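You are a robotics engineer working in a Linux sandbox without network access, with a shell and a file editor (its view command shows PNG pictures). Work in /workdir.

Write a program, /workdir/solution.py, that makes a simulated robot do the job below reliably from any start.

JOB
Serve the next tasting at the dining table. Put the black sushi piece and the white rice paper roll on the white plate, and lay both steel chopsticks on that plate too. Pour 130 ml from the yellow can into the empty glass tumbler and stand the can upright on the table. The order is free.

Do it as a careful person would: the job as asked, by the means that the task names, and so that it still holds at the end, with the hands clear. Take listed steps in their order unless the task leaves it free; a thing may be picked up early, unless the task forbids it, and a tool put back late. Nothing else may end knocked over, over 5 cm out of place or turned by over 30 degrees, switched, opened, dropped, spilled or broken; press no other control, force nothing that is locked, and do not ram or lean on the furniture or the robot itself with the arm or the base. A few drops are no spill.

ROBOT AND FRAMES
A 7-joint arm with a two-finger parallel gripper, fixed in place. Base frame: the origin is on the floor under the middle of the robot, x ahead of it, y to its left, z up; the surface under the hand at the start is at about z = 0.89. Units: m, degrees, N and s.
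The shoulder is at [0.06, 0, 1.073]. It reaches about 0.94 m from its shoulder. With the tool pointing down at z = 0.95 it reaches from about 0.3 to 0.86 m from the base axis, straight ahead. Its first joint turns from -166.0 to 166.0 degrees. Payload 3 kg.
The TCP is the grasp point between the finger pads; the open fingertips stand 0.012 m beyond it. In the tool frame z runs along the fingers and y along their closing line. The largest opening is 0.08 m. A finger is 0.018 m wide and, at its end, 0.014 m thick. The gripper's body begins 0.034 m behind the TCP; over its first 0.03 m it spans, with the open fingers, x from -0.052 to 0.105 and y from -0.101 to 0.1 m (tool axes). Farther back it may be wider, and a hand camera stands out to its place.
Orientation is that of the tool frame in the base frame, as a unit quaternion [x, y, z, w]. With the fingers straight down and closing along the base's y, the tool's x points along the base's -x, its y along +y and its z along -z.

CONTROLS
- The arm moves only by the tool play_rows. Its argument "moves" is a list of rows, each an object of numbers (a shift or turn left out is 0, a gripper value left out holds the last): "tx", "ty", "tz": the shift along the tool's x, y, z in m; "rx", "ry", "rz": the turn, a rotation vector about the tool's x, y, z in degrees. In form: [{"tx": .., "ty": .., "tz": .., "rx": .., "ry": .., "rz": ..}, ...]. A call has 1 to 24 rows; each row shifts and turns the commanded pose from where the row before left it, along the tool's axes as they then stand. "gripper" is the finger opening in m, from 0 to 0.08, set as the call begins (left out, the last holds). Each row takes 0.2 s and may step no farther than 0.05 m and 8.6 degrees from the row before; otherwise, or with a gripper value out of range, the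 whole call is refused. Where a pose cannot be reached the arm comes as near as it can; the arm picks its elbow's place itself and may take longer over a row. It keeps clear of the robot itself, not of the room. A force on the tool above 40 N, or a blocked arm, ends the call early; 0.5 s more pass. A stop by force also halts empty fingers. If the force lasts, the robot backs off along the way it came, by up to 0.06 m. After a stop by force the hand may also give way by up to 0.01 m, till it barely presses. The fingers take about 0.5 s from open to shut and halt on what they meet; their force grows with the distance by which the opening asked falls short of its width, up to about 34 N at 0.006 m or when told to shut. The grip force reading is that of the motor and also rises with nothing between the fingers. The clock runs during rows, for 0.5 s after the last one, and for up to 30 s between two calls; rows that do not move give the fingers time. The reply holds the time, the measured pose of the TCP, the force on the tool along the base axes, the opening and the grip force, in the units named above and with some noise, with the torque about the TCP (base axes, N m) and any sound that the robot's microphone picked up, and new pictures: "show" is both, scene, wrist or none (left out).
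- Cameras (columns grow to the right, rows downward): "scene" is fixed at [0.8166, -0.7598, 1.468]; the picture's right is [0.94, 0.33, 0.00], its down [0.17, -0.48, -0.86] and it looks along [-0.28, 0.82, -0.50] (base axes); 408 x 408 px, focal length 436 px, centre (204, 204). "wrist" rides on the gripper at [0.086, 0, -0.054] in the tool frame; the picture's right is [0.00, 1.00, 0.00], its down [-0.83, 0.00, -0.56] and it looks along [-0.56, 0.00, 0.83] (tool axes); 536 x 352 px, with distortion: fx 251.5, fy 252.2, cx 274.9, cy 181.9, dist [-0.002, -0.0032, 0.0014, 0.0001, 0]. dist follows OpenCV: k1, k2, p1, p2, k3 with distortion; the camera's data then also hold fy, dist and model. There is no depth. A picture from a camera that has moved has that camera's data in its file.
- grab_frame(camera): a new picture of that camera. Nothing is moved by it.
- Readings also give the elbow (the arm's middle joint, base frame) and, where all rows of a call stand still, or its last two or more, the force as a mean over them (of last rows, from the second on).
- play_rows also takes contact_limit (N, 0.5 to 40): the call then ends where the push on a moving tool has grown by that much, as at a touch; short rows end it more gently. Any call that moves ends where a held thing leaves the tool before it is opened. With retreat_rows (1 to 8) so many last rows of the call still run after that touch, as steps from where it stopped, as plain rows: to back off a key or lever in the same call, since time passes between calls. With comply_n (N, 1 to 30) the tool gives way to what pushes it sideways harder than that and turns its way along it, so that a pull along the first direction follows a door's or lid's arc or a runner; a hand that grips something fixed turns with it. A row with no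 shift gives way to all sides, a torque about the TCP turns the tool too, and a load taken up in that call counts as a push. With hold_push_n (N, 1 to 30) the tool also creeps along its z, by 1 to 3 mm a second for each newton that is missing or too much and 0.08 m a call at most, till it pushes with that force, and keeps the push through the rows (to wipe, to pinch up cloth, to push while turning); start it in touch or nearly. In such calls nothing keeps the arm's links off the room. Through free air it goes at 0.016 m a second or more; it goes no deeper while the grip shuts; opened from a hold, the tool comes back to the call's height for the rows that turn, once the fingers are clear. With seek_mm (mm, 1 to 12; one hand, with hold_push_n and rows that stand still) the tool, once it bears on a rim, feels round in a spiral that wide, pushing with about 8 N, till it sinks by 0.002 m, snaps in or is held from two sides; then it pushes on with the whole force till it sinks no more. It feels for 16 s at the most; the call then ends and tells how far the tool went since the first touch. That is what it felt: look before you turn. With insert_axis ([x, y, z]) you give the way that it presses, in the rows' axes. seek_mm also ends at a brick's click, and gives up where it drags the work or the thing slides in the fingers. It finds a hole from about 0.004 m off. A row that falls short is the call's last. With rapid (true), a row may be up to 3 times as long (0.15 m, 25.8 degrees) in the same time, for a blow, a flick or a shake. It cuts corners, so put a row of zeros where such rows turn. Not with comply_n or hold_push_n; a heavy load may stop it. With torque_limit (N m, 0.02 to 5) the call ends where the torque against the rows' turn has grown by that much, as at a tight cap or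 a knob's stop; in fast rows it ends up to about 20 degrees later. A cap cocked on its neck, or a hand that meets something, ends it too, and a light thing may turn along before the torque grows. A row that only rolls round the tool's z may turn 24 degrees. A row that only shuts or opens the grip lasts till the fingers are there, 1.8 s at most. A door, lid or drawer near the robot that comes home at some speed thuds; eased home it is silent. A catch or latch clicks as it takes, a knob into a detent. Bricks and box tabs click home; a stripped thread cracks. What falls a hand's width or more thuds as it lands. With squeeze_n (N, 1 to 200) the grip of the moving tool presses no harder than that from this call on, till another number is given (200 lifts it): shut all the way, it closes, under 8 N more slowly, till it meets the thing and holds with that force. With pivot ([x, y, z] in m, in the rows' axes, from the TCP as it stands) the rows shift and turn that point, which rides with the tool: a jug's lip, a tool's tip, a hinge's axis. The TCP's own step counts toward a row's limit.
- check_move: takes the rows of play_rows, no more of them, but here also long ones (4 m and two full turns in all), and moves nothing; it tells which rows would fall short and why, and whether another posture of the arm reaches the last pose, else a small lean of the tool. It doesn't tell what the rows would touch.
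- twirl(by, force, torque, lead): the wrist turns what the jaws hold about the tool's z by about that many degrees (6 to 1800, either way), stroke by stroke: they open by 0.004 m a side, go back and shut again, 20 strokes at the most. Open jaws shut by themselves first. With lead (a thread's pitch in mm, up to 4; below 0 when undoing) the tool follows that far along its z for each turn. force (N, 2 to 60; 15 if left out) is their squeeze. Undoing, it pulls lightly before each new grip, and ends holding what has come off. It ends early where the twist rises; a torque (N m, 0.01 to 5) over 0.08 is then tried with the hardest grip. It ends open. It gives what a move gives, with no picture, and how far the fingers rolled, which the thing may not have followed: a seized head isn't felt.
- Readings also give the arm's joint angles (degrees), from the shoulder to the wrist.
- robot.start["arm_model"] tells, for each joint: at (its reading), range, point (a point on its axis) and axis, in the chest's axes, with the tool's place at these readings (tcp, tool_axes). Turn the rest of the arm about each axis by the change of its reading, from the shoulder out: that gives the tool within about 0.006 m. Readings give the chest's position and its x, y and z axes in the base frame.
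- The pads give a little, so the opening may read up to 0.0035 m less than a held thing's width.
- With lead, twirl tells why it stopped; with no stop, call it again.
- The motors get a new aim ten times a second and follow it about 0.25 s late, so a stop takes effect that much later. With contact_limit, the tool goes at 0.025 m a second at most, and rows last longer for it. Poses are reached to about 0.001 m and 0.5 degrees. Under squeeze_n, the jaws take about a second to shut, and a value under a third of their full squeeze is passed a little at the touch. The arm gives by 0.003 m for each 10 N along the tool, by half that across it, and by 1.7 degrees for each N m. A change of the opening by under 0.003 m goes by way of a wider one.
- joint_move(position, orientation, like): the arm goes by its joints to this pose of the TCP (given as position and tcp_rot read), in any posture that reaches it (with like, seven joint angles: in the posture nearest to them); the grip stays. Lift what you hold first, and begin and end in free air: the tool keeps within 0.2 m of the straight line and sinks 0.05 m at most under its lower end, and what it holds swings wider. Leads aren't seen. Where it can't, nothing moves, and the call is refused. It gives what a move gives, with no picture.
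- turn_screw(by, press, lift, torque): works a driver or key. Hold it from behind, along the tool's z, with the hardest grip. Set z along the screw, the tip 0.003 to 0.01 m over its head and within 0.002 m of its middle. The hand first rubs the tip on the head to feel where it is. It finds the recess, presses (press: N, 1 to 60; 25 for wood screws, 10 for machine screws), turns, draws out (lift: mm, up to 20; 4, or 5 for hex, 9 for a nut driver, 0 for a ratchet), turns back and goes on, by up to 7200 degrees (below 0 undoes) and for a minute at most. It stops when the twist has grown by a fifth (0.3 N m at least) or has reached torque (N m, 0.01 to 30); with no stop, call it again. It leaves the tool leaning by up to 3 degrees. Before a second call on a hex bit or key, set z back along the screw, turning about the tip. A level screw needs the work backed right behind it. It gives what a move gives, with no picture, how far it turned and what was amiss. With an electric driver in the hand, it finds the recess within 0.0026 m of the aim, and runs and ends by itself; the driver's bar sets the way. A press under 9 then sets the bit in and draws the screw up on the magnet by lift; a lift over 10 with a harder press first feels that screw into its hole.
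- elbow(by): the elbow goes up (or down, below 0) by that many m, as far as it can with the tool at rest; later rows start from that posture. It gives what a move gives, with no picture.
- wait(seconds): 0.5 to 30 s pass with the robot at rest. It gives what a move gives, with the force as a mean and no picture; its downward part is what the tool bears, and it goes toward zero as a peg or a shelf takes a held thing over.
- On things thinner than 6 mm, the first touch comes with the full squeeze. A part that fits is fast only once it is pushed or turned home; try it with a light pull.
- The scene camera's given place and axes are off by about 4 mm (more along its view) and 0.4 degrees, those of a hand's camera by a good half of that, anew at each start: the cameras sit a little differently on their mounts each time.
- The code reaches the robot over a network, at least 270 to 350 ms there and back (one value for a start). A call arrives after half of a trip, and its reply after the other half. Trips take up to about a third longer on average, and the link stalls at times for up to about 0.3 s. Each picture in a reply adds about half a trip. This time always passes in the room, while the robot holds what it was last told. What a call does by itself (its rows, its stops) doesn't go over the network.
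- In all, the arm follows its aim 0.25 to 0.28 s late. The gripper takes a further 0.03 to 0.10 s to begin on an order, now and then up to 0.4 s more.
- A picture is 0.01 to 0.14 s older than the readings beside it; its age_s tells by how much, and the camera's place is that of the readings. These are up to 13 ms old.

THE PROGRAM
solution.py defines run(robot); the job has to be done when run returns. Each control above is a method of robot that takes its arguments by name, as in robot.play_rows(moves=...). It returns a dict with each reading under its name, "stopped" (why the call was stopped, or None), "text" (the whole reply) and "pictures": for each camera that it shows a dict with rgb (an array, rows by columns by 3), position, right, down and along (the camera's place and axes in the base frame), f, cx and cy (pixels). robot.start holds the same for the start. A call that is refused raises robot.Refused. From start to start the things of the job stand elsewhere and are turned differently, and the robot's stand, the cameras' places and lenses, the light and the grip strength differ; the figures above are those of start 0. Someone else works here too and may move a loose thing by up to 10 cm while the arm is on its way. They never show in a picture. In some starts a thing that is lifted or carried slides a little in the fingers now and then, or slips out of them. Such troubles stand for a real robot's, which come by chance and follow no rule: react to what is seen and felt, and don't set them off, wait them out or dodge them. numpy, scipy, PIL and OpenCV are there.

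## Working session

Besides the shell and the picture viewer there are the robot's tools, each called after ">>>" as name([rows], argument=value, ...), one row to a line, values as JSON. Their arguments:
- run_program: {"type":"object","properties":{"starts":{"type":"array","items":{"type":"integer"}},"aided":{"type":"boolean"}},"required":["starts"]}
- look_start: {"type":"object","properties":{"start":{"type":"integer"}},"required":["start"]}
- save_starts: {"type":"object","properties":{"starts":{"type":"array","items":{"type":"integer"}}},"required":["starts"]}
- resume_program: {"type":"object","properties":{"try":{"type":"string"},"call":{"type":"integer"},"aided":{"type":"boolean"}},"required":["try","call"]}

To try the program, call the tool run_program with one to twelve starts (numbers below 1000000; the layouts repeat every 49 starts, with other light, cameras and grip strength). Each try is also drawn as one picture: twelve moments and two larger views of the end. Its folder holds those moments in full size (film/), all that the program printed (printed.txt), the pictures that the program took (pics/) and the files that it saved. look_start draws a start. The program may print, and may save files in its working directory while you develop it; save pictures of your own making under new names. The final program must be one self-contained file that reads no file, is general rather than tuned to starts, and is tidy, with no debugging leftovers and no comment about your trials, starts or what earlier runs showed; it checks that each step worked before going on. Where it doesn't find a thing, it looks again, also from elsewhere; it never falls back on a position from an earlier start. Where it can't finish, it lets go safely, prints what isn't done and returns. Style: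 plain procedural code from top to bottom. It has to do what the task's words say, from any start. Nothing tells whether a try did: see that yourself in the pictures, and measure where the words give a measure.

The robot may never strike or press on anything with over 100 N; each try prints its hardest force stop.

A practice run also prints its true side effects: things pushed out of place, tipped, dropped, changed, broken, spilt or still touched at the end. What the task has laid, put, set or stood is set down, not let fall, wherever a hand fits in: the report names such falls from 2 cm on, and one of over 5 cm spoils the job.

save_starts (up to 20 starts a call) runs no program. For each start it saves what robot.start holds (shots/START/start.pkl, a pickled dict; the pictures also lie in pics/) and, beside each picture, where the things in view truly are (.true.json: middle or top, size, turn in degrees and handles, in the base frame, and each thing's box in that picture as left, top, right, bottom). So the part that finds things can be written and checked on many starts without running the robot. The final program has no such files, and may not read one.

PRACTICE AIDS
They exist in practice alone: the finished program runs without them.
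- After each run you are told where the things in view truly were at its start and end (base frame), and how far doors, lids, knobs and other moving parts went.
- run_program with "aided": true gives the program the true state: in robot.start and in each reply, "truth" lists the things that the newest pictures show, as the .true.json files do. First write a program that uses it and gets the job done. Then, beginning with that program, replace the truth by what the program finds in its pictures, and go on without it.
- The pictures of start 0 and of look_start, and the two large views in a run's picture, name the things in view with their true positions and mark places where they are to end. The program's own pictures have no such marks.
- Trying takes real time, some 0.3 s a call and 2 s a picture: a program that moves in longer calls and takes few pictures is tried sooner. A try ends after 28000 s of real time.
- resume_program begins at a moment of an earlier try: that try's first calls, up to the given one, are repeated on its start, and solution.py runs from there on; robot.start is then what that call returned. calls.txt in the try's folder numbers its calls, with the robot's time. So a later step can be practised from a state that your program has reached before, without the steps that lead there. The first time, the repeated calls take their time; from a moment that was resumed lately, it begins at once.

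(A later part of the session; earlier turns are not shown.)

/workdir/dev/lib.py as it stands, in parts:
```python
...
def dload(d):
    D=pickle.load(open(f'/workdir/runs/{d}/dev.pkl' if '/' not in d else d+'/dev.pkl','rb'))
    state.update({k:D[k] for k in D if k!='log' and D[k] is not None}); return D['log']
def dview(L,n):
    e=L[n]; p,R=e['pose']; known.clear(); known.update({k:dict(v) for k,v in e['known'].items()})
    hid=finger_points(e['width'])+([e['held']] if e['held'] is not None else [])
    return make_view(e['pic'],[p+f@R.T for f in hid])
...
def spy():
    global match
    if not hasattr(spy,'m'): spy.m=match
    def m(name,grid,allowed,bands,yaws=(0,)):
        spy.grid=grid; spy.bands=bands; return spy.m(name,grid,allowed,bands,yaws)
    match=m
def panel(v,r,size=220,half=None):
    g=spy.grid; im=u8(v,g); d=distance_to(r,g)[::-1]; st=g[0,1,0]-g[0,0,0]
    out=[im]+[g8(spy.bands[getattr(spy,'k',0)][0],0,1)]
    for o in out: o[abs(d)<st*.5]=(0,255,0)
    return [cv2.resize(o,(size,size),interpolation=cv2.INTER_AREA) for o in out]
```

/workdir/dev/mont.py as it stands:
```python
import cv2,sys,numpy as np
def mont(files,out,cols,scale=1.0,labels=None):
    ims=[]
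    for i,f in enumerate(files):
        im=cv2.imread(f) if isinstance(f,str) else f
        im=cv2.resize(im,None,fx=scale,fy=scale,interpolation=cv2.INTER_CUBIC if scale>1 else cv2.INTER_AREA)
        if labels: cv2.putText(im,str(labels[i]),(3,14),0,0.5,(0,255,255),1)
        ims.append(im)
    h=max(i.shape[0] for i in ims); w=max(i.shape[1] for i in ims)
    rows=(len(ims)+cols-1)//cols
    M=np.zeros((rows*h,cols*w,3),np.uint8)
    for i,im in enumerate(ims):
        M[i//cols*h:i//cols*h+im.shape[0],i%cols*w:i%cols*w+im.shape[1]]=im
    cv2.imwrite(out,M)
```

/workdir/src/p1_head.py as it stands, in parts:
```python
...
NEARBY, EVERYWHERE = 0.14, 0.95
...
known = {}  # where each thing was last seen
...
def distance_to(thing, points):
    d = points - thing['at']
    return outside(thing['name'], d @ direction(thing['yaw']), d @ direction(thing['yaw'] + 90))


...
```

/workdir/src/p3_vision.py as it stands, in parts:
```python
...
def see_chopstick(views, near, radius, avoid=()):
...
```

```bash
cd /workdir; cat src/p4_*.py src/p5_*.py
```

```text
# ---------------------------------------------------------------- finding things

def kind(key):
    return key.split()[0]


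def twins(key):
    return [thing for other, thing in known.items() if other != key and thing['name'] == kind(key)]


def is_on_plate(thing):
    return apart(thing['at'], known['plate']['at']) < 0.078


def certainty(thing):
    """Above 1 for a thing that counts as found. A chopstick stands out less on the plate."""
    crowded = thing['name'] == 'chopstick' and is_on_plate(thing)
    return thing['score'] / SURE[thing['name']] / (0.7 if crowded else 1)


def remember(key, thing):
    """Notes where a thing is. It then counts as an obstacle by its own outline, not by the height map."""
    if key == 'plate' and key in known:
        for served in (known[other] for other in SLOTS if other in known and is_on_plate(known[other])):
            served['at'] = served['at'] + thing['at'] - known[key]['at']
    known[key] = dict(thing, key=key, foot=resting_height(thing['name'], thing['at']))
    if 'fixed' in state:
        covered = distance_to(thing, state['grid']) < 0.012
        state['fixed'][covered] = np.where(distance_to(known['board'], state['grid'][covered]) < 0, BOARD, TABLE)
    return known[key]


def look_at(target, slant, used):
    """A picture of a place from a side that is not in the list of used ones; slant is the view's run per unit of fall."""
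    options = list(itertools.product(bearing(target) + np.arange(-180, 180, 15), slant + np.array([0, 0.2, 0.45])))
    poses = []
    for azimuth, run in options:
        axes = tool_axes(azimuth, 68 - np.degrees(np.arctan(run)))
        poses.append((at_height(target, 1.21) - run * (1.21 - target[2]) * direction(azimuth) - axes @ CAMERA, axes))
    joints, room = solve(poses)
    azimuths, runs = np.array(options).T
    travel = abs(np.degrees(joints) - state['reply']['joint angles']).max(1)
    score = np.minimum(room, 15) - 60 * runs - 0.02 * travel - sum(0.12 * np.maximum(0, 90 - abs(wrap(azimuths - a))) for a in used)
    for i in np.argsort(-score)[:10]:
        if room[i] > 0 and jump(poses[i], joints[i]):
            used.append(azimuths[i])
            return photograph()
    raise Trouble('a place could not be looked at')


def survey():
    """Pictures of the whole table from above; each time they are taken from other places."""
    count = state['surveys'] = state.get('surveys', 0) + 1
    angles = np.arange(88, -67, -22) if count % 2 else np.arange(-77, 100, 22)
    views = []
    for angle in angles:
        axes = tool_axes(angle - 90, 56)
        goal = polar(angle, 0.55 if count % 2 else 0.6, 1.4) - axes @ CAMERA, axes
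        if jump(goal, solve([goal])[0][0]):
            views.append(photograph())
    if len(views) < 4:
        raise Trouble('the table could not be looked over')
    return views


def inspect(key, guess):
    """Looks closely for a thing around a guess. Gives the thing, or None."""
    name = kind(key)
    slant = {'can': 0.45, 'plate': 0.25, 'tumbler': 0.25, 'chopstick': 0.15}.get(name, 0.08)
    used = []
    for _ in range(3):
        views = [look_at(guess['at'], slant, used) for _ in range(2)]
        found = SEE[name](views, guess['at'], NEARBY, twins(key))
        if certainty(found) > 1 and apart(found['at'], guess['at']) < 0.025:
            if name != 'can':
                return found
            if all(stands_upright(found, view) for view in views):
                return dict(found, opening=see_opening(views, found))
        guess = max((SEE[name]([view], guess['at'], NEARBY, twins(key)) for view in views), key=certainty)
        if certainty(guess) < 0.8:
            break
    return None


def locate(key):
    """Finds a thing where it was last seen or, failing that, anywhere on the table."""
    found = inspect(key, known[key]) if key in known else None
    if not found:
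        views, rejected = survey(), twins(key)
        while not found and len(rejected) < 3:
            rejected.append(SEE[kind(key)](views, known['table']['at'], EVERYWHERE, rejected))
            found = inspect(key, rejected[-1])
    if not found:
        raise Trouble(f'the {kind(key)} was not found')
    return remember(key, found)


def learn_table():
    """Finds the table and what is on it, and corrects the camera's mount by looks at the plate."""
    known.clear()
    state.pop('fixed', None)
    views = survey()
    state['tint'] = table_tint(views)
    ahead = polar(0, 0.4, TABLE)
    plate = see_plate(views, ahead, EVERYWHERE)
    if plate['score'] < SURE['plate']:
        raise Trouble('the plate was not found')
    used = []
    state['mount'] = fit_mount(views + [look_at(plate['at'], 0.25, used) for _ in range(3)], plate)
    known['plate'], known['board'] = plate, see_board(views, ahead, 0.8)
    known['table'] = see_table(views, known['board']['at'], 0.4)
    if known['board']['score'] < 0.45 or known['table']['score'] < 0.25:
        raise Trouble('the table with the board was not made out')
    map_heights(views)
    for key in ('plate', 'tumbler', 'can', *SLOTS):
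        thing = SEE[kind(key)](views, known['table']['at'], EVERYWHERE, twins(key))
        if certainty(thing) > 0.6:
            remember(key, thing)


# ---------------------------------------------------------------- planning

def obstacles(*without):
    """The height map with the known things and the robot's own column in it, a little widened."""
    grid, fixed = state['grid'], state['fixed']
    heights = np.where(fixed == FOOD_TOP, np.maximum(spread(-spread(-fixed, 3), 3), BOARD), fixed)
    for key, thing in known.items():
        if 'foot' in thing and key not in without:
            covered = distance_to(thing, grid) < 0.004
            heights[covered] = np.maximum(heights[covered], thing['foot'] + HEIGHT[thing['name']])
    heights[reach(grid) < 0.11] = FREE_AIR
    return spread(heights, 3)


def depth_in(heights, points):
    """How far each point lies below the height map."""
    grid = state['grid']
    cells = np.clip(((points - grid[0, 0])[..., :2] / CELL).round().astype(int), 0, len(grid) - 1)
    return heights[cells[..., 1], cells[..., 0]] - points[..., 2]


def crowding(heights, poses, points=HAND):
    """For each pose: 0 where points of the tool keep clear of everything, else a cost that grows with the overlap."""
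    overlap = np.array([np.maximum(depth_in(heights, p + points @ axes.T) + 0.005, 0) for p, axes in poses])
    return overlap.max(1) / 0.004 + overlap.sum(1) / 0.1


def cramp(room):
    """The cost of being near the limits of the joints."""
    return np.where(room < 2, np.inf, np.maximum(0, 12 - room) / 8)


def brink(points):
    """The cost of holding a thing near the edge of the table or beyond it."""
    return np.maximum(0, distance_to(known['table'], points) + 0.08) / 0.04


def moved(thing, grasp, centre, turn, foot):
    """The hand's pose when a thing in this grasp has been turned and stood on another place."""
    p = centre + spin(turn) @ (grasp[0] - thing['at'])
    return at_height(p, grasp[0][2] + foot - thing['foot']), spin(turn) @ grasp[1]


def as_held(thing, grasp):
    """A thing as it is once the fingers have shut: they draw a can or a chopstick to their middle."""
    p, axes = grasp
    if thing['name'] not in ('can', 'chopstick'):
        return dict(thing)
    return dict(thing, at=thing['at'] + axes[:, 1] * ((p - thing['at']) @ axes[:, 1]), yaw=azimuth_of(axes))


def opening_for(thing, grasp):
    return min(0.08, GRIP[thing['name']][0] + 3 * max(0, distance_to(thing, grasp[0])))


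def slot_poses(key, thing, grasp, layout):
    """The hand's two poses, half a turn apart, that put a thing on its place on the plate."""
    centre = known['plate']['at'] + spin(layout) @ np.r_[SLOTS[key], 0]
    return [moved(thing, grasp, centre, layout + flip - thing['yaw'], resting_height(thing['name'], centre)) for flip in (0, 180)]


def choose_layout():
    """The way the chopsticks are to lie, so that the hand has room at each place on the plate."""
    layouts = bearing(known['plate']['at']) + np.arange(0, 360, 15)
    heights = spread(obstacles('plate', *SLOTS), 5)
    poses = [(at_height(known['plate']['at'] + spin(layout) @ np.r_[slot, 0], 0.92), tool_axes(layout + flip, pitch))
             for layout in layouts for slot in SLOTS.values() for pitch in (90, 65) for flip in (0, 180)]
    cost = (np.minimum(cramp(solve(poses)[1]), 9) + crowding(heights, poses)).reshape(len(layouts), -1, 2)
    return layouts[np.argmin(cost.min(2).sum(1) + 0.3 * cost.mean((1, 2)) + 0.1 * abs(np.cos(np.radians(layouts - layouts[0]))))]


def approach(grasp):
    """From a grasp back out into free air."""
    p, axes = grasp
    before = p - 0.065 * axes[:, 2], axes
    return [grasp, (p + 0.02 * UP, axes), before, above(*before)]


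def rank_grasps(thing, grasps, cost):
    """The grasps that the arm can make, best first, each with the joint angles for the pose above it."""
    heights, thin = obstacles(thing['key']), thing['name'] == 'chopstick'
    paths = [approach(grasp) for grasp in grasps]
    joints, room = solve_paths(paths)
    cost = cost + cramp(room) + crowding(heights, grasps) + crowding(heights, [path[2] for path in paths])
    beside = np.where(heights > thing['foot'] + (0.003 if thin else 0.015), heights, 0)
    for i, grasp in enumerate(grasps):
        fingers = np.concatenate(finger_points(opening_for(thing, grasp)))
        cost[i] += (0.5 if thin else 0.15) * crowding(beside, [grasp], fingers)[0]
        cost[i] += 2 * sum(apart(p, grasp[0]) < 0.015 and abs(axes - grasp[1]).max() < 0.2 for p, axes in state['blocked'])
    return [(grasps[i], joints[i], cost[i]) for i in np.argsort(cost) if np.isfinite(cost[i])]


def serving_grasps(thing):
    """Grasps across a chopstick or a piece of food from which it can also be put on the plate. Where room is short,
    the hand leans, rolls, takes hold off the middle, or comes down aside of a chopstick or askew to it."""
    lift, *choices = {
        'chopstick': (0.002, (100, 90, 80, 70, 62, 55), (0,), np.arange(-0.06, 0.07, 0.02), (0, -0.027, 0.027), (0, -25, 25)),
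        'sushi': (0.005, (100, 90, 80, 70, 60), (0, -10, 10, -18, 18), (0,), (0,), (0,)),
        'roll': (0.013, (100, 90, 80, 72, 65, 58), (0, -8, 8, -16, 16), (0, -0.012, 0.012), (0,), (0,)),
    }[thing['name']]
    along, grasps, cost = direction(thing['yaw']), [], []
    for flip, pitch, roll, shift, aside, skew in itertools.product((0, 180), *choices):
        axes = spin(roll, along) @ tool_axes(thing['yaw'] + flip + skew, pitch)
        tips = -(np.concatenate(finger_points(GRIP[thing['name']][0])) @ axes[2]).min()
        p = thing['at'] + shift * along + aside * (1 - abs(skew) / 100) * axes[:, 1]
        grasps.append((at_height(p, thing['foot'] + max(tips + 0.002, 0.012 + lift)), axes))
        off_middle = shift / OUTLINE[thing['name']][0]
        cost.append(abs(pitch - 90) / 25 + abs(roll) / 14 + 9 * off_middle ** 2 + abs(aside) / 0.05 + abs(skew) / 35)
    places = [p for grasp in grasps for p in slot_poses(thing['key'], as_held(thing, grasp), grasp, state['layout'])]
    placing = cramp(solve(places)[1]) + crowding(obstacles(thing['key']), places)
    return rank_grasps(thing, grasps, np.array(cost) + placing.reshape(-1, 2).min(1))


def can_grasp(centre, azimuth, pitch=CAN_PITCH):
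    return at_height(centre, CAN_TOP - CAN_HOLD[1]) - CAN_HOLD[0] * direction(azimuth), tool_axes(azimuth, pitch)


def pour_pose(can, pour, tilt):
    """The hand's pose at a tilt of the held can. The can pours toward pour['toward'], which is pour['offset'] left of
    the fingers' azimuth. It starts beside the tumbler, with its foot pour['foot'] over the table, and its lip comes
    in over the rim as low as its wall allows."""
    (p, axes), ahead, a = can['grasp'], direction(pour['toward']), np.radians(tilt)
    tip = spin(tilt, np.cross(UP, ahead))
    turn = tip @ spin(pour['toward'] - pour['offset'] - azimuth_of(axes))
    for_wall = TUMBLER_RIM + min(0.048, (0.016 + 0.028 * np.cos(a)) / max(np.sin(a), 0.01))
    for_foot = TABLE + pour['foot'] + HEIGHT['can'] * np.cos(a) + 0.006 * np.sin(a)
    lip = at_height(known['tumbler']['at'], max(for_wall, for_foot)) - ahead * (0.012 + 0.0012 * max(0, 55 - tilt))
    return lip - tip @ (0.026 * ahead) + turn @ (p - at_height(can['at'], CAN_TOP)), turn @ axes


def possible_pours():
    """The ways in which the arm can tilt the can over the tumbler, best first. Tilted sideways, it twists the grip less."""
    pours = [dict(offset=offset, toward=bearing(known['tumbler']['at']) + side, foot=foot)
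             for offset in range(-45, 46, 15) for side in range(-180, 180, 15) for foot in (0.02, 0.065)]
    p, axes = can_grasp(np.zeros(3), 0)
    can = dict(name='can', at=np.zeros(3), yaw=0, foot=TABLE, grasp=(p, axes))
    paths = [[pour_pose(can, pour, tilt) for tilt in (0, 25, 45, 65, 80, 95)] for pour in pours]
    load = np.concatenate([HAND, (body_points(can) - p) @ axes])
    heights = obstacles('can', 'tumbler')
    room = solve_paths(paths)[1]
    cost = cramp(room - 4) - room / 100 + [crowding(heights, path, load).max() for path in paths]
    risk = np.array([10 * (pour['foot'] - 0.02) + (45 - abs(pour['offset'])) / 100 + 0.5 * brink(path[0][0])
                     for pour, path in zip(pours, paths)])
    return [dict(pours[i], cost=cost[i] + risk[i]) for i in np.argsort(cost + risk) if cost[i] < 1.5]


def pours_for(pours, offset):
    """The pours that suit a can whose hole lies this far left of the fingers' azimuth, best first."""
    fitting = [dict(pour, cost=pour['cost'] + abs(wrap(offset - pour['offset'])) / 12) for pour in pours]
    return sorted((pour for pour in fitting if abs(wrap(offset - pour['offset'])) <= 15), key=lambda pour: pour['cost'])


def can_grasps(can, pours):
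    """Grasps of the can; those from which it can be poured at once come first. The fingers hold best on its flats."""
    options = list(itertools.product(can['opening'] + np.arange(0, 360, 90 / CAN_SIDES), (CAN_PITCH, 36, 28)))
    fitting = [pours_for(pours, can['opening'] - azimuth) if pitch == CAN_PITCH else [] for azimuth, pitch in options]
    cost = np.array([fit[0]['cost'] if fit else 4.5 + (CAN_PITCH - pitch) / 10 for fit, (_, pitch) in zip(fitting, options)])
    azimuths = np.array(options)[:, 0]
    cost += abs(wrap(azimuths - bearing(can['at']))) / 400 + abs(wrap(CAN_SIDES * (azimuths - can['opening']))) / 90
    return rank_grasps(can, [can_grasp(can['at'], *option) for option in options], cost)


def standing_poses(pours):
    """Poses that stand the held can on a free part of the table. Given pours, it is to suit one of them when taken anew."""
    can, grid, heights = state['held'], state['grid'], obstacles('can')
    gap = CELL * cv2.distanceTransform((heights < TABLE + 0.003).astype(np.uint8), cv2.DIST_L2, 5)
    free = (gap > 0.045) & (distance_to(known['table'], grid) < -0.08) & (reach(grid) > 0.38) & (reach(grid) < 0.8)
    cost = np.where(free, apart(grid, pose()[0]) + 3 * np.maximum(0, 0.09 - gap) + 2 * np.maximum(0, reach(grid) - 0.62), np.inf)
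    spots = []
    while len(spots) < 6 and np.isfinite(cost.min()):
        spots.append(grid[np.unravel_index(np.argmin(cost), cost.shape)])
        cost[apart(grid, spots[-1]) < 0.06] = np.inf
    turns, options = np.arange(0, 360, 10), []
    for order, spot in enumerate(spots + [can['at']]):
        poses = [moved(can, can['grasp'], spot, turn, TABLE) for turn in turns]
        cost = cramp(solve_paths([approach(p) for p in poses])[1]) + crowding(heights, poses) + 0.15 * order
        cost += [abs(heading(*p) - heading(*pose())) / 150 for p in poses]
        if pours:
            again = [can_grasp(spot, azimuth) for azimuth in turns]
            ease = cramp(solve_paths([approach(p) for p in again])[1] - 4) + crowding(heights, again)
            fit = np.array([(pours_for(pours, can['opening'] + turn) or [dict(cost=9)])[0]['cost'] for turn in turns])
            cost += [np.minimum(ease + fit[(i - np.arange(len(turns))) % len(turns)], 9).min() for i in range(len(turns))]
        options += [(c, p, dict(can, at=at_height(spot, CAN_TOP))) for c, p in zip(cost, poses) if np.isfinite(c)]
    return [option[1:] for option in sorted(options, key=lambda option: option[0])]


def cheapest_cells(toll, first, last):
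    """The cells on the cheapest way through a block of tolls above 0."""
    steps = np.array(list(itertools.product((-1, 0, 1), repeat=3)))
    lengths = np.linalg.norm(steps, axis=1)
    toll = np.pad(toll, 1, constant_values=np.inf)
    left = np.full(toll.shape, np.inf)
    left[tuple(last + 1)] = 0
    for _ in range(sum(toll.shape)):
        left = np.minimum(left, toll + grey_erosion(left, structure=-lengths.reshape(3, 3, 3)))
    cells = [first + 1]
    while left[tuple(cells[-1])] > 0:
        around = cells[-1] + steps
        cells.append(around[np.argmin(left[tuple(around.T)] + lengths)])
    return np.array(cells) - 1


def route(goal, clearance):
    """A way for the held thing to a place over a goal. It leads round what stands on the table rather than over it,
    so that the thing stays low. The way is sought by bearing, reach and the part of its turn that the hand has made."""
    (p0, axes0), (p1, axes1), held = pose(), goal, state['held']
    (angle0, angle1), (reach0, reach1) = bearing(np.array([p0, p1])), reach(np.array([p0, p1]))
    turn = heading(p1, axes1) - heading(p0, axes0)
    lean = Rotation.from_matrix(axes0.T @ spin(angle0 - angle1 - turn) @ axes1).as_rotvec(degrees=True)
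    parts = np.linspace(0, 1, 2 + int((abs(turn) + np.linalg.norm(lean)) / 10))
    angles = np.unique(np.r_[np.arange(min(angle0, angle1) - 18, max(angle0, angle1) + 18, 1.5), angle0, angle1])
    radii = np.unique(np.r_[np.arange(min(reach0, reach1, 0.55) - 0.1, max(reach0, reach1) + 0.12, 0.015), reach0, reach1])

    def pose_at(part, angle, radius, z):
        return polar(angle, radius, z), spin(angle - angle0 + part * turn) @ axes0 @ spin(part, lean)

    heights, hand = obstacles(held['key']), p0 + HAND @ axes0.T
    for point in hand[depth_in(heights, hand) > 0]:  # there is nothing where the hand is
        heights = np.where(apart(state['grid'], point) < 0.011, np.minimum(heights, point[2] - 0.008), heights)
    points = np.concatenate([HAND + 0.012 * axes0[2], held['points'], *finger_points(held['width'])])

    def least_heights(ground, part, angle, radii):
        p, axes = pose_at(part, angle, 0, 0)
        return depth_in(ground, p + np.outer(radii, direction(angle))[:, None] + points @ axes.T).max(1)

    with_skirt = heights + 0.1 * (spread(heights, 5) + spread(heights, 9) - 2 * heights)
    lift = np.array([[least_heights(with_skirt, part, angle, radii) for angle in angles] for part in parts])
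    room = solve([pose_at(part, angle0, radius, max(p0[2], p1[2]) + 0.01) for part in parts for radius in radii])[1]
    toll = 0.1 + (lift - lift.min()) / 0.004 + 5 * np.minimum(cramp(room), 20).reshape(len(parts), 1, -1)
    toll += 4 * brink(state['axis'] + direction(angles)[:, None] * radii[:, None])
    first, last = (np.array([part, angles.searchsorted(angle), radii.searchsorted(radius)])
                   for part, angle, radius in ((0, angle0, reach0), (len(parts) - 1, angle1, reach1)))
    way = [(parts[i], angles[j], radii[k]) for i, j, k in cheapest_cells(toll, first, last)]
    z = maximum_filter1d([least_heights(heights, *place)[0] + clearance for place in way], 3)
    z[0], z[-1] = max(z[0], p0[2]), max(z[-1], p1[2])
    z = (z - 0.02 * abs(np.subtract.outer(range(len(z)), range(len(z))))).max(1)
    return [pose_at(*place, height) for place, height in zip(way, z)]
```

```bash
cd /workdir; cat src/p6_*.py; cat dev/shim.py; cat dev/build.sh; cat dev/lib.py
```

```text
# ---------------------------------------------------------------- handling

def is_unmoved(thing):
    """A last look from close by: a thing has to fit about as well where it was as anywhere around."""
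    name, views = thing['name'], [photograph()]
    radii = 0.004 if name == 'can' else 0.008, 0.06
    here, best = (SEE[name](views, thing['at'], radius, twins(thing['key'])) for radius in radii)
    turned = name == 'chopstick' and abs(wrap(2 * (here['yaw'] - thing['yaw']))) > 16
    return certainty(here) > 0.3 and here['score'] > 0.8 * best['score'] and not turned


def note_grasp(p, axes):
    """Notes where the hand would be if the thing in it still stood in its old place."""
    held = state['held']
    held.update(grasp=(p, axes), points=(body_points(held) - p) @ axes)


def note_slide(least):
    """Looks at the held can. If it has slid by as much as least since this was last noted, notes that and tells so."""
    can = state['held']
    swing, slide = see_slide(photograph())
    if np.linalg.norm((slide - can['slide']) * [1, 1, 0.4]) < least:  # the lid's height is the least sure
        return False
    (p, axes), lid = can['first grasp'], at_height(can['at'], CAN_TOP)
    back = spin(-swing, axes[:, 1])
    note_grasp(lid + back @ (p - lid - slide), back @ axes)
    can.update(swing=swing, slide=slide)
    return True


def seat_can(z):
    """Rocks the lightly shut hand down to height z, so that the can turns till its flats lie on the pads. Then grips it."""
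    p, axes = pose()
    rocks = [3.5, -3.5] * 8 + [0]
    follow([(at_height(p, height), spin(rock, axes[:, 1]) @ axes) for rock, height in zip(rocks, np.linspace(p[2], z, len(rocks)))])
    return set_fingers(CAN_NECK, squeeze_n=CAN_SQUEEZE)


def pick(thing, grasps):
    """Takes a thing with the first grasp that the arm can make, and lifts it a little."""
    name = thing['name']
    _, squeeze, least, most = GRIP[name]
    for grasp, joints, _ in grasps[:6]:
        _, lifted, before, over = approach(grasp)
        if jump(over, joints) and can_follow([before, grasp, lifted]):
            break
    else:
        raise Trouble(f'the {name} is out of reach')
    follow([before], 0.015)
    if all(apart(thing['at'], p) > 0.005 for p in state['doubted']) and not is_unmoved(thing):
        state['doubted'].append(thing['at'])
        raise Trouble(f'the {name} may have been moved')
    opening = opening_for(thing, grasp)
    set_fingers(opening, squeeze_n=squeeze)
    p, axes = grasp
    near = p + {'chopstick': 0.006, 'can': 0.003}.get(name, 0) * UP
    if follow([(near, axes)], 0.004, contact_limit=2) and np.linalg.norm(pose()[0] - near) > (0.016 if name == 'chopstick' else 0.006):
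        state['blocked'].append(grasp)
        raise Trouble(f'the hand met something on its way to the {name}')
    if name == 'chopstick':
        lower_to_touch(p[2] - 0.002, 0.02, 2)
    width = set_fingers(0, squeeze_n=squeeze)
    if name == 'can' and least < width < most:
        width = seat_can(p[2])
    if not least < width < most:
        set_fingers(opening)
        raise Trouble(f'the fingers did not get hold of the {name}')
    p, axes = pose()
    state['held'] = dict(as_held(thing, (p, axes)), width=width)
    note_grasp(p, axes)
    if name == 'can':
        state['held'].update({'view': photograph(), 'first grasp': (p, axes), 'swing': 0, 'slide': np.zeros(3)})
    follow([(p + 0.018 * UP, axes)], 0.005)


def carry(goals, onward=None):
    """Takes the held thing slowly to a place over the first goal that it can reach, and tells which that is.
    After a touch it goes on a little higher."""
    name = state['held']['name']
    for clearance in (0.02, 0.03, 0.045, 0.06):
        for i, goal in enumerate(goals[:8]):
            way = route(goal, clearance)
            if can_follow(way + (onward[i] if onward else [])):
                break
        else:
            raise Trouble(f'there is no way to carry the {name} there')
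        follow(way[:1], 0.005)
        if not follow(way, contact_limit=2):
            return i
        if name == 'can' and note_slide(0.004):
            raise Trouble('the can slid in the fingers')
    raise Trouble(f'the {name} met something on its way')


def set_down(z):
    """Lowers the held thing until it is borne, lets it go and draws the hand back."""
    held = state['held']
    lower_to_touch(z, 0.026 if held['name'] == 'can' else 0.016, 1.5)
    release()


def release():
    held, state['held'] = state['held'], None
    set_fingers(state['reply']['gripper_width'] + {'can': 0.03, 'chopstick': 0.009}.get(held['name'], 0.014))
    p, axes = pose()
    follow([(p - 0.03 * axes[:, 2], axes)], 0.008)
    rise()
    set_fingers(0.08)


def stand_can(pours=()):
    note_slide(0)
    for _ in range(3):
        options = standing_poses(pours)
        goal, can = options[carry([goal for goal, _ in options])]
        if not note_slide(0.003):
            break
    remember('can', can)
    set_down(goal[0][2])


def recover():
    """After trouble: what is still in the hand is set down safely, and the open hand goes up."""
    held = state['held']
    if held and (pose()[0] + held['points'] @ pose()[1].T)[:, 2].min() > TABLE + 0.014:
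        try:
            if held['name'] == 'can':
                stand_can()
            else:
                carry([held['grasp']])
                set_down(held['grasp'][0][2])
        except Trouble as trouble:
            print(f'Trouble: {trouble}.')
    if state['held']:
        p, axes = pose()
        follow([(at_height(p, TABLE), axes)], 0.003, contact_limit=2)
        known[held['key']]['at'] = at_height(p, held['at'][2])
        release()
    if state['reply']['gripper_width'] < 0.07:
        set_fingers(state['reply']['gripper_width'] + 0.012)
    rise()
    set_fingers(0.08)


# ---------------------------------------------------------------- the job

def carry_to_plate():
    """Takes the held thing to a place over its own on the plate; gives the height at which the hand is to let go."""
    held = state['held']
    goals = slot_poses(held['key'], held, held['grasp'], state['layout'])
    cost = cramp(solve(goals)[1]) + crowding(obstacles(held['key']), goals)
    goals = [goals[i] for i in np.argsort(cost + [abs(heading(*goal) - heading(*pose())) / 400 for goal in goals])]
    return goals[carry(goals)][0][2]


def serve(key):
    """Puts one thing on its place on the plate."""
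    locate('plate')
    if 'layout' not in state:
        state['layout'] = choose_layout()
    thing = locate(key)
    if is_on_plate(thing) and key in state['laid']:
        return
    pick(thing, serving_grasps(thing))
    z = carry_to_plate()
    if not is_unmoved(known['plate']):
        follow([above(*pose())])
        plate = see_plate([photograph()], known['plate']['at'], NEARBY)
        if certainty(plate) < 0.7:
            raise Trouble('the plate is not where it was')
        remember('plate', plate)
        z = carry_to_plate()
    remember(key, dict(thing, at=known['plate']['at'] + spin(state['layout']) @ np.r_[SLOTS[key], 0], yaw=state['layout']))
    set_down(z)
    state['laid'].add(key)
    if not is_on_plate(locate(key)):
        raise Trouble(f'the {kind(key)} did not stay on the plate')


def tilting(pour, end, step):
    """The way from the held can's present tilt to another."""
    can = state['held']
    start = np.degrees(np.arccos(min(1, pose()[1][2] @ can['grasp'][1][2])))
    return [pour_pose(can, pour, tilt) for tilt in np.linspace(start, end, 2 + int(abs(end - start) / step))[1:]]


def tilt_dry(pour, end):
    """Tilts the can within the range in which nothing leaves it."""
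    if follow(tilting(pour, end, 3), contact_limit=3):
        raise Trouble('the can met something beside the tumbler')


def tilt_back(pour):
    follow(tilting(pour, HALF_TILT, 3))
    note_slide(0)


def sits_well():
    can = state['held']
    return abs(can['swing']) <= 12 and np.linalg.norm(can['slide']) < 0.013


def check_tumbler():
    """Looks past the held can at the tumbler and tells whether it is still where it was."""
    tumbler = see_tumbler([photograph()], known['tumbler']['at'], NEARBY)
    if certainty(tumbler) < 0.6:
        raise Trouble('the tumbler is not where it was')
    shift = apart(tumbler['at'], known['tumbler']['at'])
    remember('tumbler', tumbler)
    return shift < 0.006


def weigh_poured(seconds):
    return (weigh(seconds) - state['full']) / NEWTON_PER_ML


def pour_portion(pour):
    """Tilts the can in steps and weighs it after each, the longer the nearer the portion is. Notes the amount once the
    portion is in the tumbler, and breaks off if the can or the tumbler has shifted too far. Ends at half tilt."""
    poured = weigh_poured(60) if 'full' in state else 0
    if 'full' not in state:
        state['full'] = weigh(90)
    tilt_dry(pour, HALF_TILT)
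    note_slide(0)
    if not check_tumbler():
        return
    tilt = DRY_TILT + poured / ML_PER_DEGREE
    while poured < PORTION - 2.5 and tilt < 97 and sits_well():
        follow(tilting(pour, tilt, 0.6))
        if note_slide(0.0035):
            tilt = DRY_TILT + poured / ML_PER_DEGREE
            tilt_back(pour)
            poured = weigh_poured(60)
            continue
        before, poured = poured, weigh_poured(8)
        if max(before, poured) > PORTION - 45:
            poured = weigh_poured(30)
        if max(before, poured) > PORTION - 12:
            poured = (poured + 2 * weigh_poured(60)) / 3
        tilt += min(0.8 * (PORTION - poured) / ML_PER_DEGREE, 4)
    if poured >= PORTION - 2.5:
        state['poured'] = poured
    tilt_back(pour)


def carry_to_tumbler(pours):
    """Takes the held can to where its pour begins. Gives that pour, or None if it cannot be poured as it is held."""
    can = state['held']
    if abs(can['grasp'][1][2, 2] + np.sin(np.radians(CAN_PITCH))) > 0.03:
        return None
    for _ in range(4):
        fitting = pours_for(pours, can['opening'] - azimuth_of(can['grasp'][1]))
        if not fitting or not sits_well():
            break
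        paths = [[pour_pose(can, pour, tilt) for tilt in range(0, 96, 5)] for pour in fitting]
        pour = fitting[carry([path[0] for path in paths], paths)]
        slid = note_slide(0.0035)
        if not check_tumbler():
            pours = possible_pours()
        elif not slid:
            return pour
    return None


def serve_drink():
    """Pours the portion. A can that faces the wrong way or has slid in the fingers is stood down and taken anew."""
    for _ in range(4):
        locate('tumbler')
        pours = possible_pours()
        if not pours:
            raise Trouble('the can cannot be tilted over the tumbler')
        can = locate('can')
        pick(can, can_grasps(can, pours))
        pour = carry_to_tumbler(pours)
        if pour:
            try:
                pour_portion(pour)
            finally:
                if state['held']:
                    tilt_dry(pour, 0)
        if 'poured' in state:
            stand_can()
            return
        stand_can(pours)
    raise Trouble('the can could not be held for pouring')


def attempt(step, *arguments):
    """Tries a step a few times, setting things right in between. Gives the last trouble, or None once it has worked."""
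    trouble = None
    for _ in range(5):
        try:
            recover()
            step(*arguments)
            return None
        except Trouble as error:
            trouble = error
            print(f'Trouble: {trouble}.')
    return trouble


def finish_drink():
    if 'poured' not in state:
        serve_drink()
    locate('can')


def run(robot):
    state.clear()
    state.update(robot=robot, reply=robot.start, held=None, mount=np.zeros(6), blocked=[], doubted=[], laid=set())
    learn_arm(robot.start)
    if attempt(learn_table):
        print('Nothing is done: the table could not be made out.')
        return
    for key in SLOTS:
        attempt(serve, key)
    undone = {'pouring and standing the can down': attempt(finish_drink)}
    for key in SLOTS:
        undone[f'putting {key} on the plate'] = attempt(serve, key)
    attempt(rise)
    for step, trouble in undone.items():
        if trouble:
            print(f'Not done: {step} ({trouble}).')
    if 'poured' in state:
        print(f"Poured {state['poured']:.0f} ml by weight.")


# ======== development shim
import pickle, time, traceback
np.set_printoptions(precision=4, suppress=True, linewidth=200)
_LOG = []
def _say(*a):
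    print('%6.1f' % state['reply'].get('t', 0), *a, file=open('log.txt', 'a'))
def _short(x):
    if isinstance(x, dict) and 'at' in x: return f"{x.get('key', x['name'])} {x['at'][:2]} yaw {x['yaw']:.0f} sc {x['score']:.2f}" + (f" open {x['opening']:.0f}" if 'opening' in x else '')
    if isinstance(x, (list, tuple)): return f'<{len(x)}>'
    return str(x)[:90]
def _wrap(name):
    f = globals()[name]
    def g(*a, **k):
        try: r = f(*a, **k)
        except Trouble as e:
            if not hasattr(e, 'said'): e.said = 1; _say('TROUBLE in', name, e, pose()[0], state['reply']['gripper_width'])
            raise
        if name == 'see_slide':
            t = [t for t in _LOG[-1]['truth'] or [] if 'can' in t['name']]
            _say('   slide', f'n{len(_LOG)-1}', r[0], (r[1] @ state['held']['first grasp'][1] * 1000).round(), *([((np.array(t[0]['centre']) - pose()[0]) @ pose()[1] * 1000).round(), 'true tilt', t[0]['tilt']] if t else []), state['reply']['gripper_width'])
        elif name == 'pick' and a[0]['name'] == 'can':
            t = [t for t in _LOG[-1]['truth'] or [] if 'can' in t['name']]
            _say('pick can', pose()[0], 'w', state['reply']['gripper_width'], 'F', state['reply']['finger_force'], 'hole', round(wrap(a[0]['opening'] - azimuth_of(pose()[1]))), *(['rel', round(wrap(14 * (t[0]['yaw'] - azimuth_of(pose()[1]))) / 14, 1), ((np.array(t[0]['centre']) - _LOG[-1]['pose'][0]) @ pose()[1] * 1000).round()] if t else []))
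        elif name == 'see_plate' and a[2] == 0.02: pass
        elif name.startswith('see_'): _say('  ', name, f'[{len(a[0])}v n{len(_LOG)-1}]', _short(r))
        elif name in ('serving_grasps', 'can_grasps'): _say(name, len(r), *[(g[0].round(3).tolist(), round(float(np.degrees(np.arcsin(-g[1][2, 2])))), round(float(heading(*g))), round(float(c), 2)) for g, j, c in r[:1]])
        elif name == 'weigh': _say('weigh', a, round(r, 3), round((r - state.get('full', r)) / .00981, 1), 'tilt %.1f' % state.get('_tilt', 0))
        elif name == 'tilting': state['_tilt'] = a[1]
        elif name == 'follow' and r and k.get('contact_limit') and len(a[0]) > 1: _say('TOUCH', pose()[0], state['reply']['ft_force'], state['reply']['gripper_width'])
        elif name not in ('follow',): _say(name, *[_short(x) for x in a], '->', _short(r), pose()[0], state['reply']['gripper_width'], state['reply']['finger_force'] if name == 'pick' else '')
        return r
    globals()[name] = g
for _n in 'see_plate see_tumbler see_can see_chopstick see_sushi see_roll see_slide locate pick carry lower_to_touch serve weigh tilting serving_grasps can_grasps choose_layout stand_can follow is_unmoved pour_portion serve_drink tilt_dry check_tumbler learn_table possible_pours'.split(): _wrap(_n)
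SEE = {k: globals()['see_' + k] for k in SEE}
_call = call
def call(control, **k):
    try: r = _call(control, **k)
    except Trouble as e: _say('REFUSED', e); raise
    if r.get('stopped') and 'as much as was asked' not in r['stopped']: _say('STOP', control, r['stopped'])
    if 'sound' in r['text'].lower() or 'thud' in r['text']: _say('SOUND', [l for l in r['text'].split('\n') if 'sound' in l.lower() or 'thud' in l])
    if control == 'check_move' and 'would fall short' in r: _say('CHECK', r['text'][:200].replace('\n', ' '))
    if control == 'grab_frame':
        h = state['held']
        _LOG.append(dict(pic=r['pictures']['wrist'], pose=pose(), width=state['reply']['gripper_width'], held=h and h['points'], t=state['reply'].get('t'), truth=r.get('truth'), known={k: dict(v, view=None) for k, v in known.items()}))
    return r
_run = run
def run(robot):
    try: _run(robot)
    finally:
        pickle.dump(dict(log=_LOG, **{k: state.get(k) for k in ('mount', 'tint', 'fixed', 'grid', 'layout', 'arm', 'axis')}), open('dev.pkl', 'wb'))
cd /workdir; cat src/p[0-9]*.py > solution.py; [ "$1" = final ] || cat dev/shim.py >> solution.py; python -m py_compile solution.py; wc -l solution.py
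import pickle,glob,sys,time,os
sys.path.insert(0,'/workdir/dev')
for f in sorted(glob.glob('/workdir/src/p[0-9]*.py')): exec(compile(open(f).read(),f,'exec'))
from mont import mont
np.set_printoptions(precision=4,suppress=True,linewidth=200)
START=pickle.load(open('/workdir/shots/0/start.pkl','rb')); learn_arm(START); state.update(blocked=[],held=None,reply=START)
NAMES={'steel chopstick':'chopstick','side plate':'plate','sushi piece':'sushi','rice paper roll':'roll','sparkling water can':'can','tumbler':'tumbler','bamboo serving board':'board'}
def load(d,w=0.08):
    state['mount']=np.zeros(6)
    L=pickle.load(open(d+'/log.pkl','rb')); V=[];T={}
    for tag,pic,(p,R),tr in L:
        if 'dist' not in pic: continue
        V.append((NAMES.get(tag,tag),make_view(pic,[p+f@R.T for f in finger_points(w)])))
        for t in tr or []:
            if t['name'] in NAMES:
                l=T.setdefault(NAMES[t['name']],[]); c=np.array(t['centre'])
                if all(np.linalg.norm(c-o['at'])>0.01 for o in l): l.append(dict(t,at=c))
    sv=[v for t,v in V if t=='survey']
    state['tint']=table_tint(sv or [v for t,v in V])
    return sv,V,T
def dirs(*pat): return [d for p in pat for d in sorted(glob.glob(f'/workdir/runs/{p}*'))]
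def u8(view,grid): return np.nan_to_num(cv2.remap(view['rgb'],project(view,grid),None,cv2.INTER_CUBIC,borderValue=(0,0,0))).clip(0,255).astype(np.uint8)[::-1,:,::-1].copy()
def g8(a,lo=0,hi=1): return cv2.cvtColor((np.clip((np.nan_to_num(a)-lo)/(hi-lo),0,1)*255).astype(np.uint8)[::-1],cv2.COLOR_GRAY2BGR)
def calib(sv,V,T):
    state['mount']=fit_mount(sv+[v for t,v in V if t=='plate'],see_plate(sv,T['plate'][0]['at'],0.03))
MID=np.array([.45,0.05,0])
def prep(d):
    known.clear(); sv,V,T=load(d); calib(sv,V,T)
    known['board']=see_board(sv,MID,0.7); known['table']=see_table(sv,known['board']['at'],0.35); known['plate']=see_plate(sv,T['plate'][0]['at'],.03)
    return sv,V,T
def err(r,T,n):
    o=min(T[n],key=lambda o:np.linalg.norm((r['at']-o['at'])[:2])); return np.linalg.norm((r['at']-o['at'])[:2])*1000,o
def draw(v,r,col=(0,255,0),name=None):
    g=level_grid(r['at'],OUTLINE[r['name']][0]+.025,(OUTLINE[r['name']][0]+.025)/65,r['at'][2]); im=u8(v,g)
    d=distance_to(dict(r,name=name or r['name']),g)[::-1]; im[abs(d)<(g[0,1,0]-g[0,0,0])*.5]=col
    return im
def dload(d):
    D=pickle.load(open(f'/workdir/runs/{d}/dev.pkl' if '/' not in d else d+'/dev.pkl','rb'))
    state.update({k:D[k] for k in D if k!='log' and D[k] is not None}); return D['log']
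def dview(L,n):
    e=L[n]; p,R=e['pose']; known.clear(); known.update({k:dict(v) for k,v in e['known'].items()})
    hid=finger_points(e['width'])+([e['held']] if e['held'] is not None else [])
    return make_view(e['pic'],[p+f@R.T for f in hid])
def dtruth(L,n,name):
    return [t for t in L[n]['truth'] or [] if NAMES.get(t['name'],t['name'])==name]
def spy():
    global match
    if not hasattr(spy,'m'): spy.m=match
    def m(name,grid,allowed,bands,yaws=(0,)):
        spy.grid=grid; spy.bands=bands; return spy.m(name,grid,allowed,bands,yaws)
    match=m
def panel(v,r,size=220,half=None):
    g=spy.grid; im=u8(v,g); d=distance_to(r,g)[::-1]; st=g[0,1,0]-g[0,0,0]
    out=[im]+[g8(spy.bands[getattr(spy,'k',0)][0],0,1)]
    for o in out: o[abs(d)<st*.5]=(0,255,0)
    return [cv2.resize(o,(size,size),interpolation=cv2.INTER_AREA) for o in out]
```

```bash
cd /workdir; cp -r src dev/src_v15; cat dev/t_reg.py; cat dev/ed.py; cat dev/pics.py; ls runs | tr '\n' ' '; echo; cut -c1-170 runs/031_start60/log.txt | head -70
```

```text
exec(open('dev/lib.py').read())
import re
from multiprocessing import Pool
def one(d):
    L=dload(d); out=[]
    for m in re.finditer(r'see_(roll|sushi|can|chopstick) \[2v n(\d+)\] \w+ \[\s*(\S+)\s+(\S+)\s*\] yaw (\S+) sc (\S+)',open(d+'/log.txt').read()):
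        name,n=m[1],int(m[2])
        if name in SKIP: continue
        views=[dview(L,n-1),dview(L,n)]; old=np.array([float(m[3]),float(m[4]),0.9])
        r=SEE[name](views,old,NEARBY)
        t=dtruth(L,n,name); e=min([apart(np.array(x['centre']),r['at']) for x in t] or [-1]); e0=min([apart(np.array(x['centre']),old) for x in t] or [-1])
        out.append(f"{name} {m[6]}>{r['score']:.2f} e{e0*1000:.0f}>{e*1000:.0f}")
    mount=state['mount']; state['mount']=np.zeros(6); views=[dview(L,n) for n in range(8) if L[n]['pose'][0][2]>1.2]; known.clear()
    b=see_board(views,polar(0,.4,TABLE),.8); t=see_table(views,b['at'],.4)
    return d[-11:],f"board {b['score']:.2f} table {t['score']:.2f} |",' | '.join(out[:8])
SKIP=('chopstick',)
with Pool(2) as p:
    for r in p.imap(one,[d for d in dirs(*sys.argv[1:]) if os.path.exists(d+'/dev.pkl')]): print(*r)
import re
def sub(f,old,new,n=1):
    f='/workdir/'+f; s=open(f).read(); assert s.count(old)>=1,(f,old); assert n!=1 or s.count(old)==1,('many',f,old); open(f,'w').write(s.replace(old,new))
def func(f,name,new):
    f='/workdir/'+f; s=open(f).read(); m=re.search(r'^def '+name+r'\(.*?(?=\n\n\n|\Z)',s,re.S|re.M); assert m,name
    end='\n' if m.end()==len(s) else ''
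    open(f,'w').write(s[:m.start()]+new.strip('\n')+end+s[m.end():])
import sys,pickle,cv2,glob
sys.path.insert(0,'/workdir/dev')
from mont import mont
ims=[];lab=[]
for a in sys.argv[3:]:
    d,ns=a.split(':'); D=pickle.load(open(f'/workdir/runs/{d}/dev.pkl','rb'))
    for n in ns.split(','):
        ims.append(D['log'][int(n)]['pic']['rgb'][:,:,::-1].copy()); lab.append(f"{d[-7:]} n{n} t{D['log'][int(n)]['t']:.0f}")
mont(ims,'/workdir/dev/m1.png',int(sys.argv[1]),float(sys.argv[2]),lab)
003_start0 004_start0 005_start1 005_start10 005_start11 005_start13 005_start2 005_start3 005_start4 005_start5 005_start6 005_start7 005_start8 005_start9 006_start0 006_start11 006_start2 006_start3 006_start4 006_start5 006_start6 006_start9 007_start2 007_start21 007_start26 007_start32 007_start4 007_start7 008_start0 008_start12 008_start14 008_start15 008_start16 008_start17 008_start18 008_start19 008_start20 008_start21 008_start22 008_start9 009_start0 009_start1 009_start2 010_start0 010_start2 011_start0 012_start0 012_start2 013_start1 013_start14 013_start19 013_start22 013_start3 013_start32 013_start4 013_start5 013_start6 013_start7 013_start8 013_start9 014_start10 014_start20 015_start14 015_start5 015_start7 016_start14 016_start19 016_start29 016_start5 016_start7 016_start9 017_start10 017_start20 017_start8 018_start13 018_start14 018_start16 018_start21 018_start22 018_start32 019_start23 019_start24 019_start25 019_start27 019_start28 019_start30 019_start31 019_start33 020_start22 020_start23 020_start27 021_start13 021_start19 021_start27 021_start5 021_start7 022_start111 022_start22 022_start62 022_start76 023_start22 023_start76 024_start14 024_start21 024_start23 024_start27 024_start76 024_start9 025_start21 026_start21 027_start21 028_start14 029_start21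 029_start54 029_start59 029_start64 029_start66 029_start69 030_start54 031_start51 031_start57 031_start58 031_start60 031_start67 031_start72 031_start75 031_start83 
  25.2    see_plate [8v n7] plate [0.4795 0.098 ] yaw 0 sc 0.55
  38.3    see_plate [8v n10] plate [0.4777 0.0954] yaw 0 sc 0.65
  38.3    see_tumbler [8v n10] tumbler [0.2551 0.2413] yaw 0 sc 0.41
  38.3    see_can [8v n10] can [0.5865 0.6391] yaw 0 sc 0.33
  38.3    see_chopstick [8v n10] chopstick [0.6255 0.0032] yaw 40 sc 0.55
  38.3    see_chopstick [8v n10] chopstick [ 0.7627 -0.0896] yaw 32 sc 0.48
  38.3    see_sushi [8v n10] sushi [0.7592 0.2257] yaw 60 sc 1.03
  38.3    see_roll [8v n10] roll [0.8717 0.3493] yaw 40 sc 0.91
  38.3 learn_table -> None [0.4024 0.1809 1.1158] 0.0801 
  75.9    see_plate [2v n12] plate [0.4774 0.0952] yaw 0 sc 0.71
  75.9 locate plate -> plate [0.4774 0.0952] yaw 0 sc 0.71 [0.5609 0.1723 1.1152] 0.0801 
  75.9 choose_layout -> 102.85487858410895 [0.5609 0.1723 1.1152] 0.0801 
  82.6    see_chopstick [2v n14] chopstick [0.6242 0.0017] yaw 39 sc 0.80
  82.6 locate chopstick 1 -> chopstick 1 [0.6242 0.0017] yaw 39 sc 0.80 [0.5433 0.0501 1.1193] 0.0801 
  82.6 serving_grasps 713 ([0.624, 0.002, 0.904], 90, 39, 0.0)
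  98.9    see_chopstick [1v n15] chopstick [0.6271 0.0044] yaw 39 sc 0.73
  98.9    see_chopstick [1v n15] chopstick [0.6436 0.018 ] yaw 39 sc 0.74
  98.9 is_unmoved chopstick 1 [0.6242 0.0017] yaw 39 sc 0.80 -> True [0.6242 0.0026 0.9679] 0.0801 
 118.5 lower_to_touch 0.902 0.02 2 -> None [0.6258 0.0015 0.9137] 0.0304 
 129.0 TROUBLE in pick the fingers did not get hold of the chopstick [0.6264 0.0013 0.9166] 0.03
 142.1    see_plate [2v n17] plate [0.5811 0.0468] yaw 0 sc 0.68
 142.1    see_plate [1v n17] plate [0.5812 0.0467] yaw 0 sc 0.68
 142.1    see_plate [1v n17] plate [0.5811 0.0471] yaw 0 sc 0.66
 152.4    see_plate [2v n19] plate [0.5804 0.0466] yaw 0 sc 0.70
 152.4 locate plate -> plate [0.5804 0.0466] yaw 0 sc 0.70 [0.4787 0.0947 1.1165] 0.0799 
 158.5    see_chopstick [2v n21] chopstick [ 0.7166 -0.1021] yaw 31 sc 0.50
 158.5    see_chopstick [1v n21] chopstick [ 0.717  -0.1015] yaw 34 sc 0.31
 158.5    see_chopstick [1v n21] chopstick [ 0.7165 -0.1021] yaw 31 sc 0.46
 183.5    see_chopstick [2v n23] chopstick [ 0.6554 -0.1618] yaw 31 sc 0.33
 183.5    see_chopstick [1v n23] chopstick [ 0.6545 -0.161 ] yaw 30 sc 0.32
 183.5    see_chopstick [1v n23] chopstick [ 0.6552 -0.1615] yaw 31 sc 0.34
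 228.5    see_chopstick [9v n32] chopstick [0.6581 0.5942] yaw 49 sc 0.43
 245.0    see_chopstick [2v n34] chopstick [0.7914 0.5651] yaw 140 sc 0.38
 245.0    see_chopstick [1v n34] chopstick [0.6237 0.5658] yaw 50 sc 0.56
 245.0    see_chopstick [1v n34] chopstick [0.6251 0.7062] yaw 15 sc 0.40
 271.7    see_chopstick [2v n36] chopstick [0.4901 0.534 ] yaw 49 sc 0.30
 271.7    see_chopstick [1v n36] chopstick [0.4902 0.5343] yaw 49 sc 0.37
 271.7    see_chopstick [1v n36] chopstick [0.6105 0.5405] yaw 50 sc 0.52
 296.8    see_chopstick [2v n38] chopstick [0.5835 0.5194] yaw 50 sc 0.35
 296.8    see_chopstick [1v n38] chopstick [0.6001 0.5392] yaw 50 sc 0.66
 296.8    see_chopstick [1v n38] chopstick [0.6149 0.6765] yaw 31 sc 0.36
 296.8    see_chopstick [9v n38] chopstick [0.4815 0.5305] yaw 51 sc 0.35
 326.7    see_chopstick [2v n40] chopstick [0.4697 0.5155] yaw 53 sc 0.40
 326.7    see_chopstick [1v n40] chopstick [0.5927 0.5171] yaw 50 sc 0.62
 326.7    see_chopstick [1v n40] chopstick [0.4727 0.5184] yaw 51 sc 0.42
 350.5    see_chopstick [2v n42] chopstick [0.5956 0.5334] yaw 50 sc 0.33
 350.5    see_chopstick [1v n42] chopstick [0.4877 0.5245] yaw 58 sc 0.37
 350.5    see_chopstick [1v n42] chopstick [0.7307 0.5086] yaw 120 sc 0.40
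 376.4    see_chopstick [2v n44] chopstick [0.8678 0.5002] yaw 140 sc 0.62
 376.4    see_chopstick [1v n44] chopstick [0.792  0.5641] yaw 139 sc 0.45
 376.4    see_chopstick [1v n44] chopstick [0.8669 0.5009] yaw 140 sc 0.59
 376.4 TROUBLE in locate the chopstick was not found [0.7413 0.4234 1.12  ] 0.0799
 400.8    see_plate [2v n46] plate [0.5805 0.047 ] yaw 0 sc 0.70
 400.8 locate plate -> plate [0.5805 0.047 ] yaw 0 sc 0.70 [0.6724 0.1116 1.1159] 0.0799 
 406.7    see_chopstick [2v n48] chopstick [ 0.6798 -0.1251] yaw 27 sc 0.22
 406.7    see_chopstick [1v n48] chopstick [ 0.7047 -0.1096] yaw 30 sc 0.41
 406.7    see_chopstick [1v n48] chopstick [0.7096 0.0695] yaw 65 sc 0.24
 433.7    see_chopstick [2v n50] chopstick [ 0.6544 -0.1617] yaw 32 sc 0.34
 433.7    see_chopstick [1v n50] chopstick [ 0.6545 -0.1619] yaw 32 sc 0.35
 433.7    see_chopstick [1v n50] chopstick [ 0.6538 -0.1618] yaw 32 sc 0.34
 472.1    see_chopstick [8v n58] chopstick [0.4697 0.5166] yaw 51 sc 0.32
 487.2    see_chopstick [2v n60] chopstick [0.4726 0.5167] yaw 51 sc 0.33
 487.2    see_chopstick [1v n60] chopstick [0.4857 0.5286] yaw 50 sc 0.25
 487.2    see_chopstick [1v n60] chopstick [0.4727 0.5195] yaw 53 sc 0.43
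 510.7    see_chopstick [2v n62] chopstick [0.6087 0.5368] yaw 50 sc 0.63
 510.7    see_chopstick [1v n62] chopstick [0.5912 0.5152] yaw 50 sc 0.63
 510.7    see_chopstick [1v n62] chopstick [0.6016 0.5285] yaw 50 sc 0.62
 536.1    see_chopstick [2v n64] chopstick [0.5987 0.5376] yaw 50 sc 0.51
 536.1 locate chopstick 1 -> chopstick 1 [0.5987 0.5376] yaw 50 sc 0.51 [0.5237 0.4491 1.1203] 0.0799 
 536.1 serving_grasps 472 ([0.564, 0.525, 0.904], 90, -21, 19.31)
```

```bash
cd /workdir; cat > dev/t_false.py <<'E'
exec(open('dev/lib.py').read())
L=dload('031_start60'); spy()
ims=[];lab=[]
for n,p in ((44,(.8678,.5002)),(62,(.6087,.5368)),(64,(.5987,.5376)),(21,(.626,0.0)),(48,(.626,0))):
    V=[dview(L,n-1),dview(L,n)]
    r=see_chopstick(V,np.array([*p,.9]),NEARBY,[known['chopstick 2']])
    print(n,r, distance_to(known['board'],r['at']))
    ims+=panel(V[0],r,300)[:1]+panel(V[1],r,300); lab+=[str(n)]*3
mont(ims,'dev/m1.png',6,0.8,lab)
E
python dev/t_false.py
```

```text
44 {'name': 'chopstick', 'score': 0.620614305138588, 'at': array([0.8679, 0.5001, 0.948 ]), 'yaw': 140.4} -0.01862083857980243
62 {'name': 'chopstick', 'score': 0.6885805204510689, 'at': array([0.5907, 0.5291, 0.948 ]), 'yaw': 49.95} 0.005088805982638611
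64 {'name': 'chopstick', 'score': 0.35228322446346283, 'at': array([0.48  , 0.5344, 0.893 ]), 'yaw': 54.0} 0.0933484453253656
21 {'name': 'chopstick', 'score': 0.5125448405742645, 'at': array([ 0.7259, -0.0963,  0.913 ]), 'yaw': 31.05} 0.21312346324304604
48 {'name': 'chopstick', 'score': 0.2319556623697281, 'at': array([ 0.6699, -0.1314,  0.913 ]), 'yaw': 27.0} 0.2715726210255877
```

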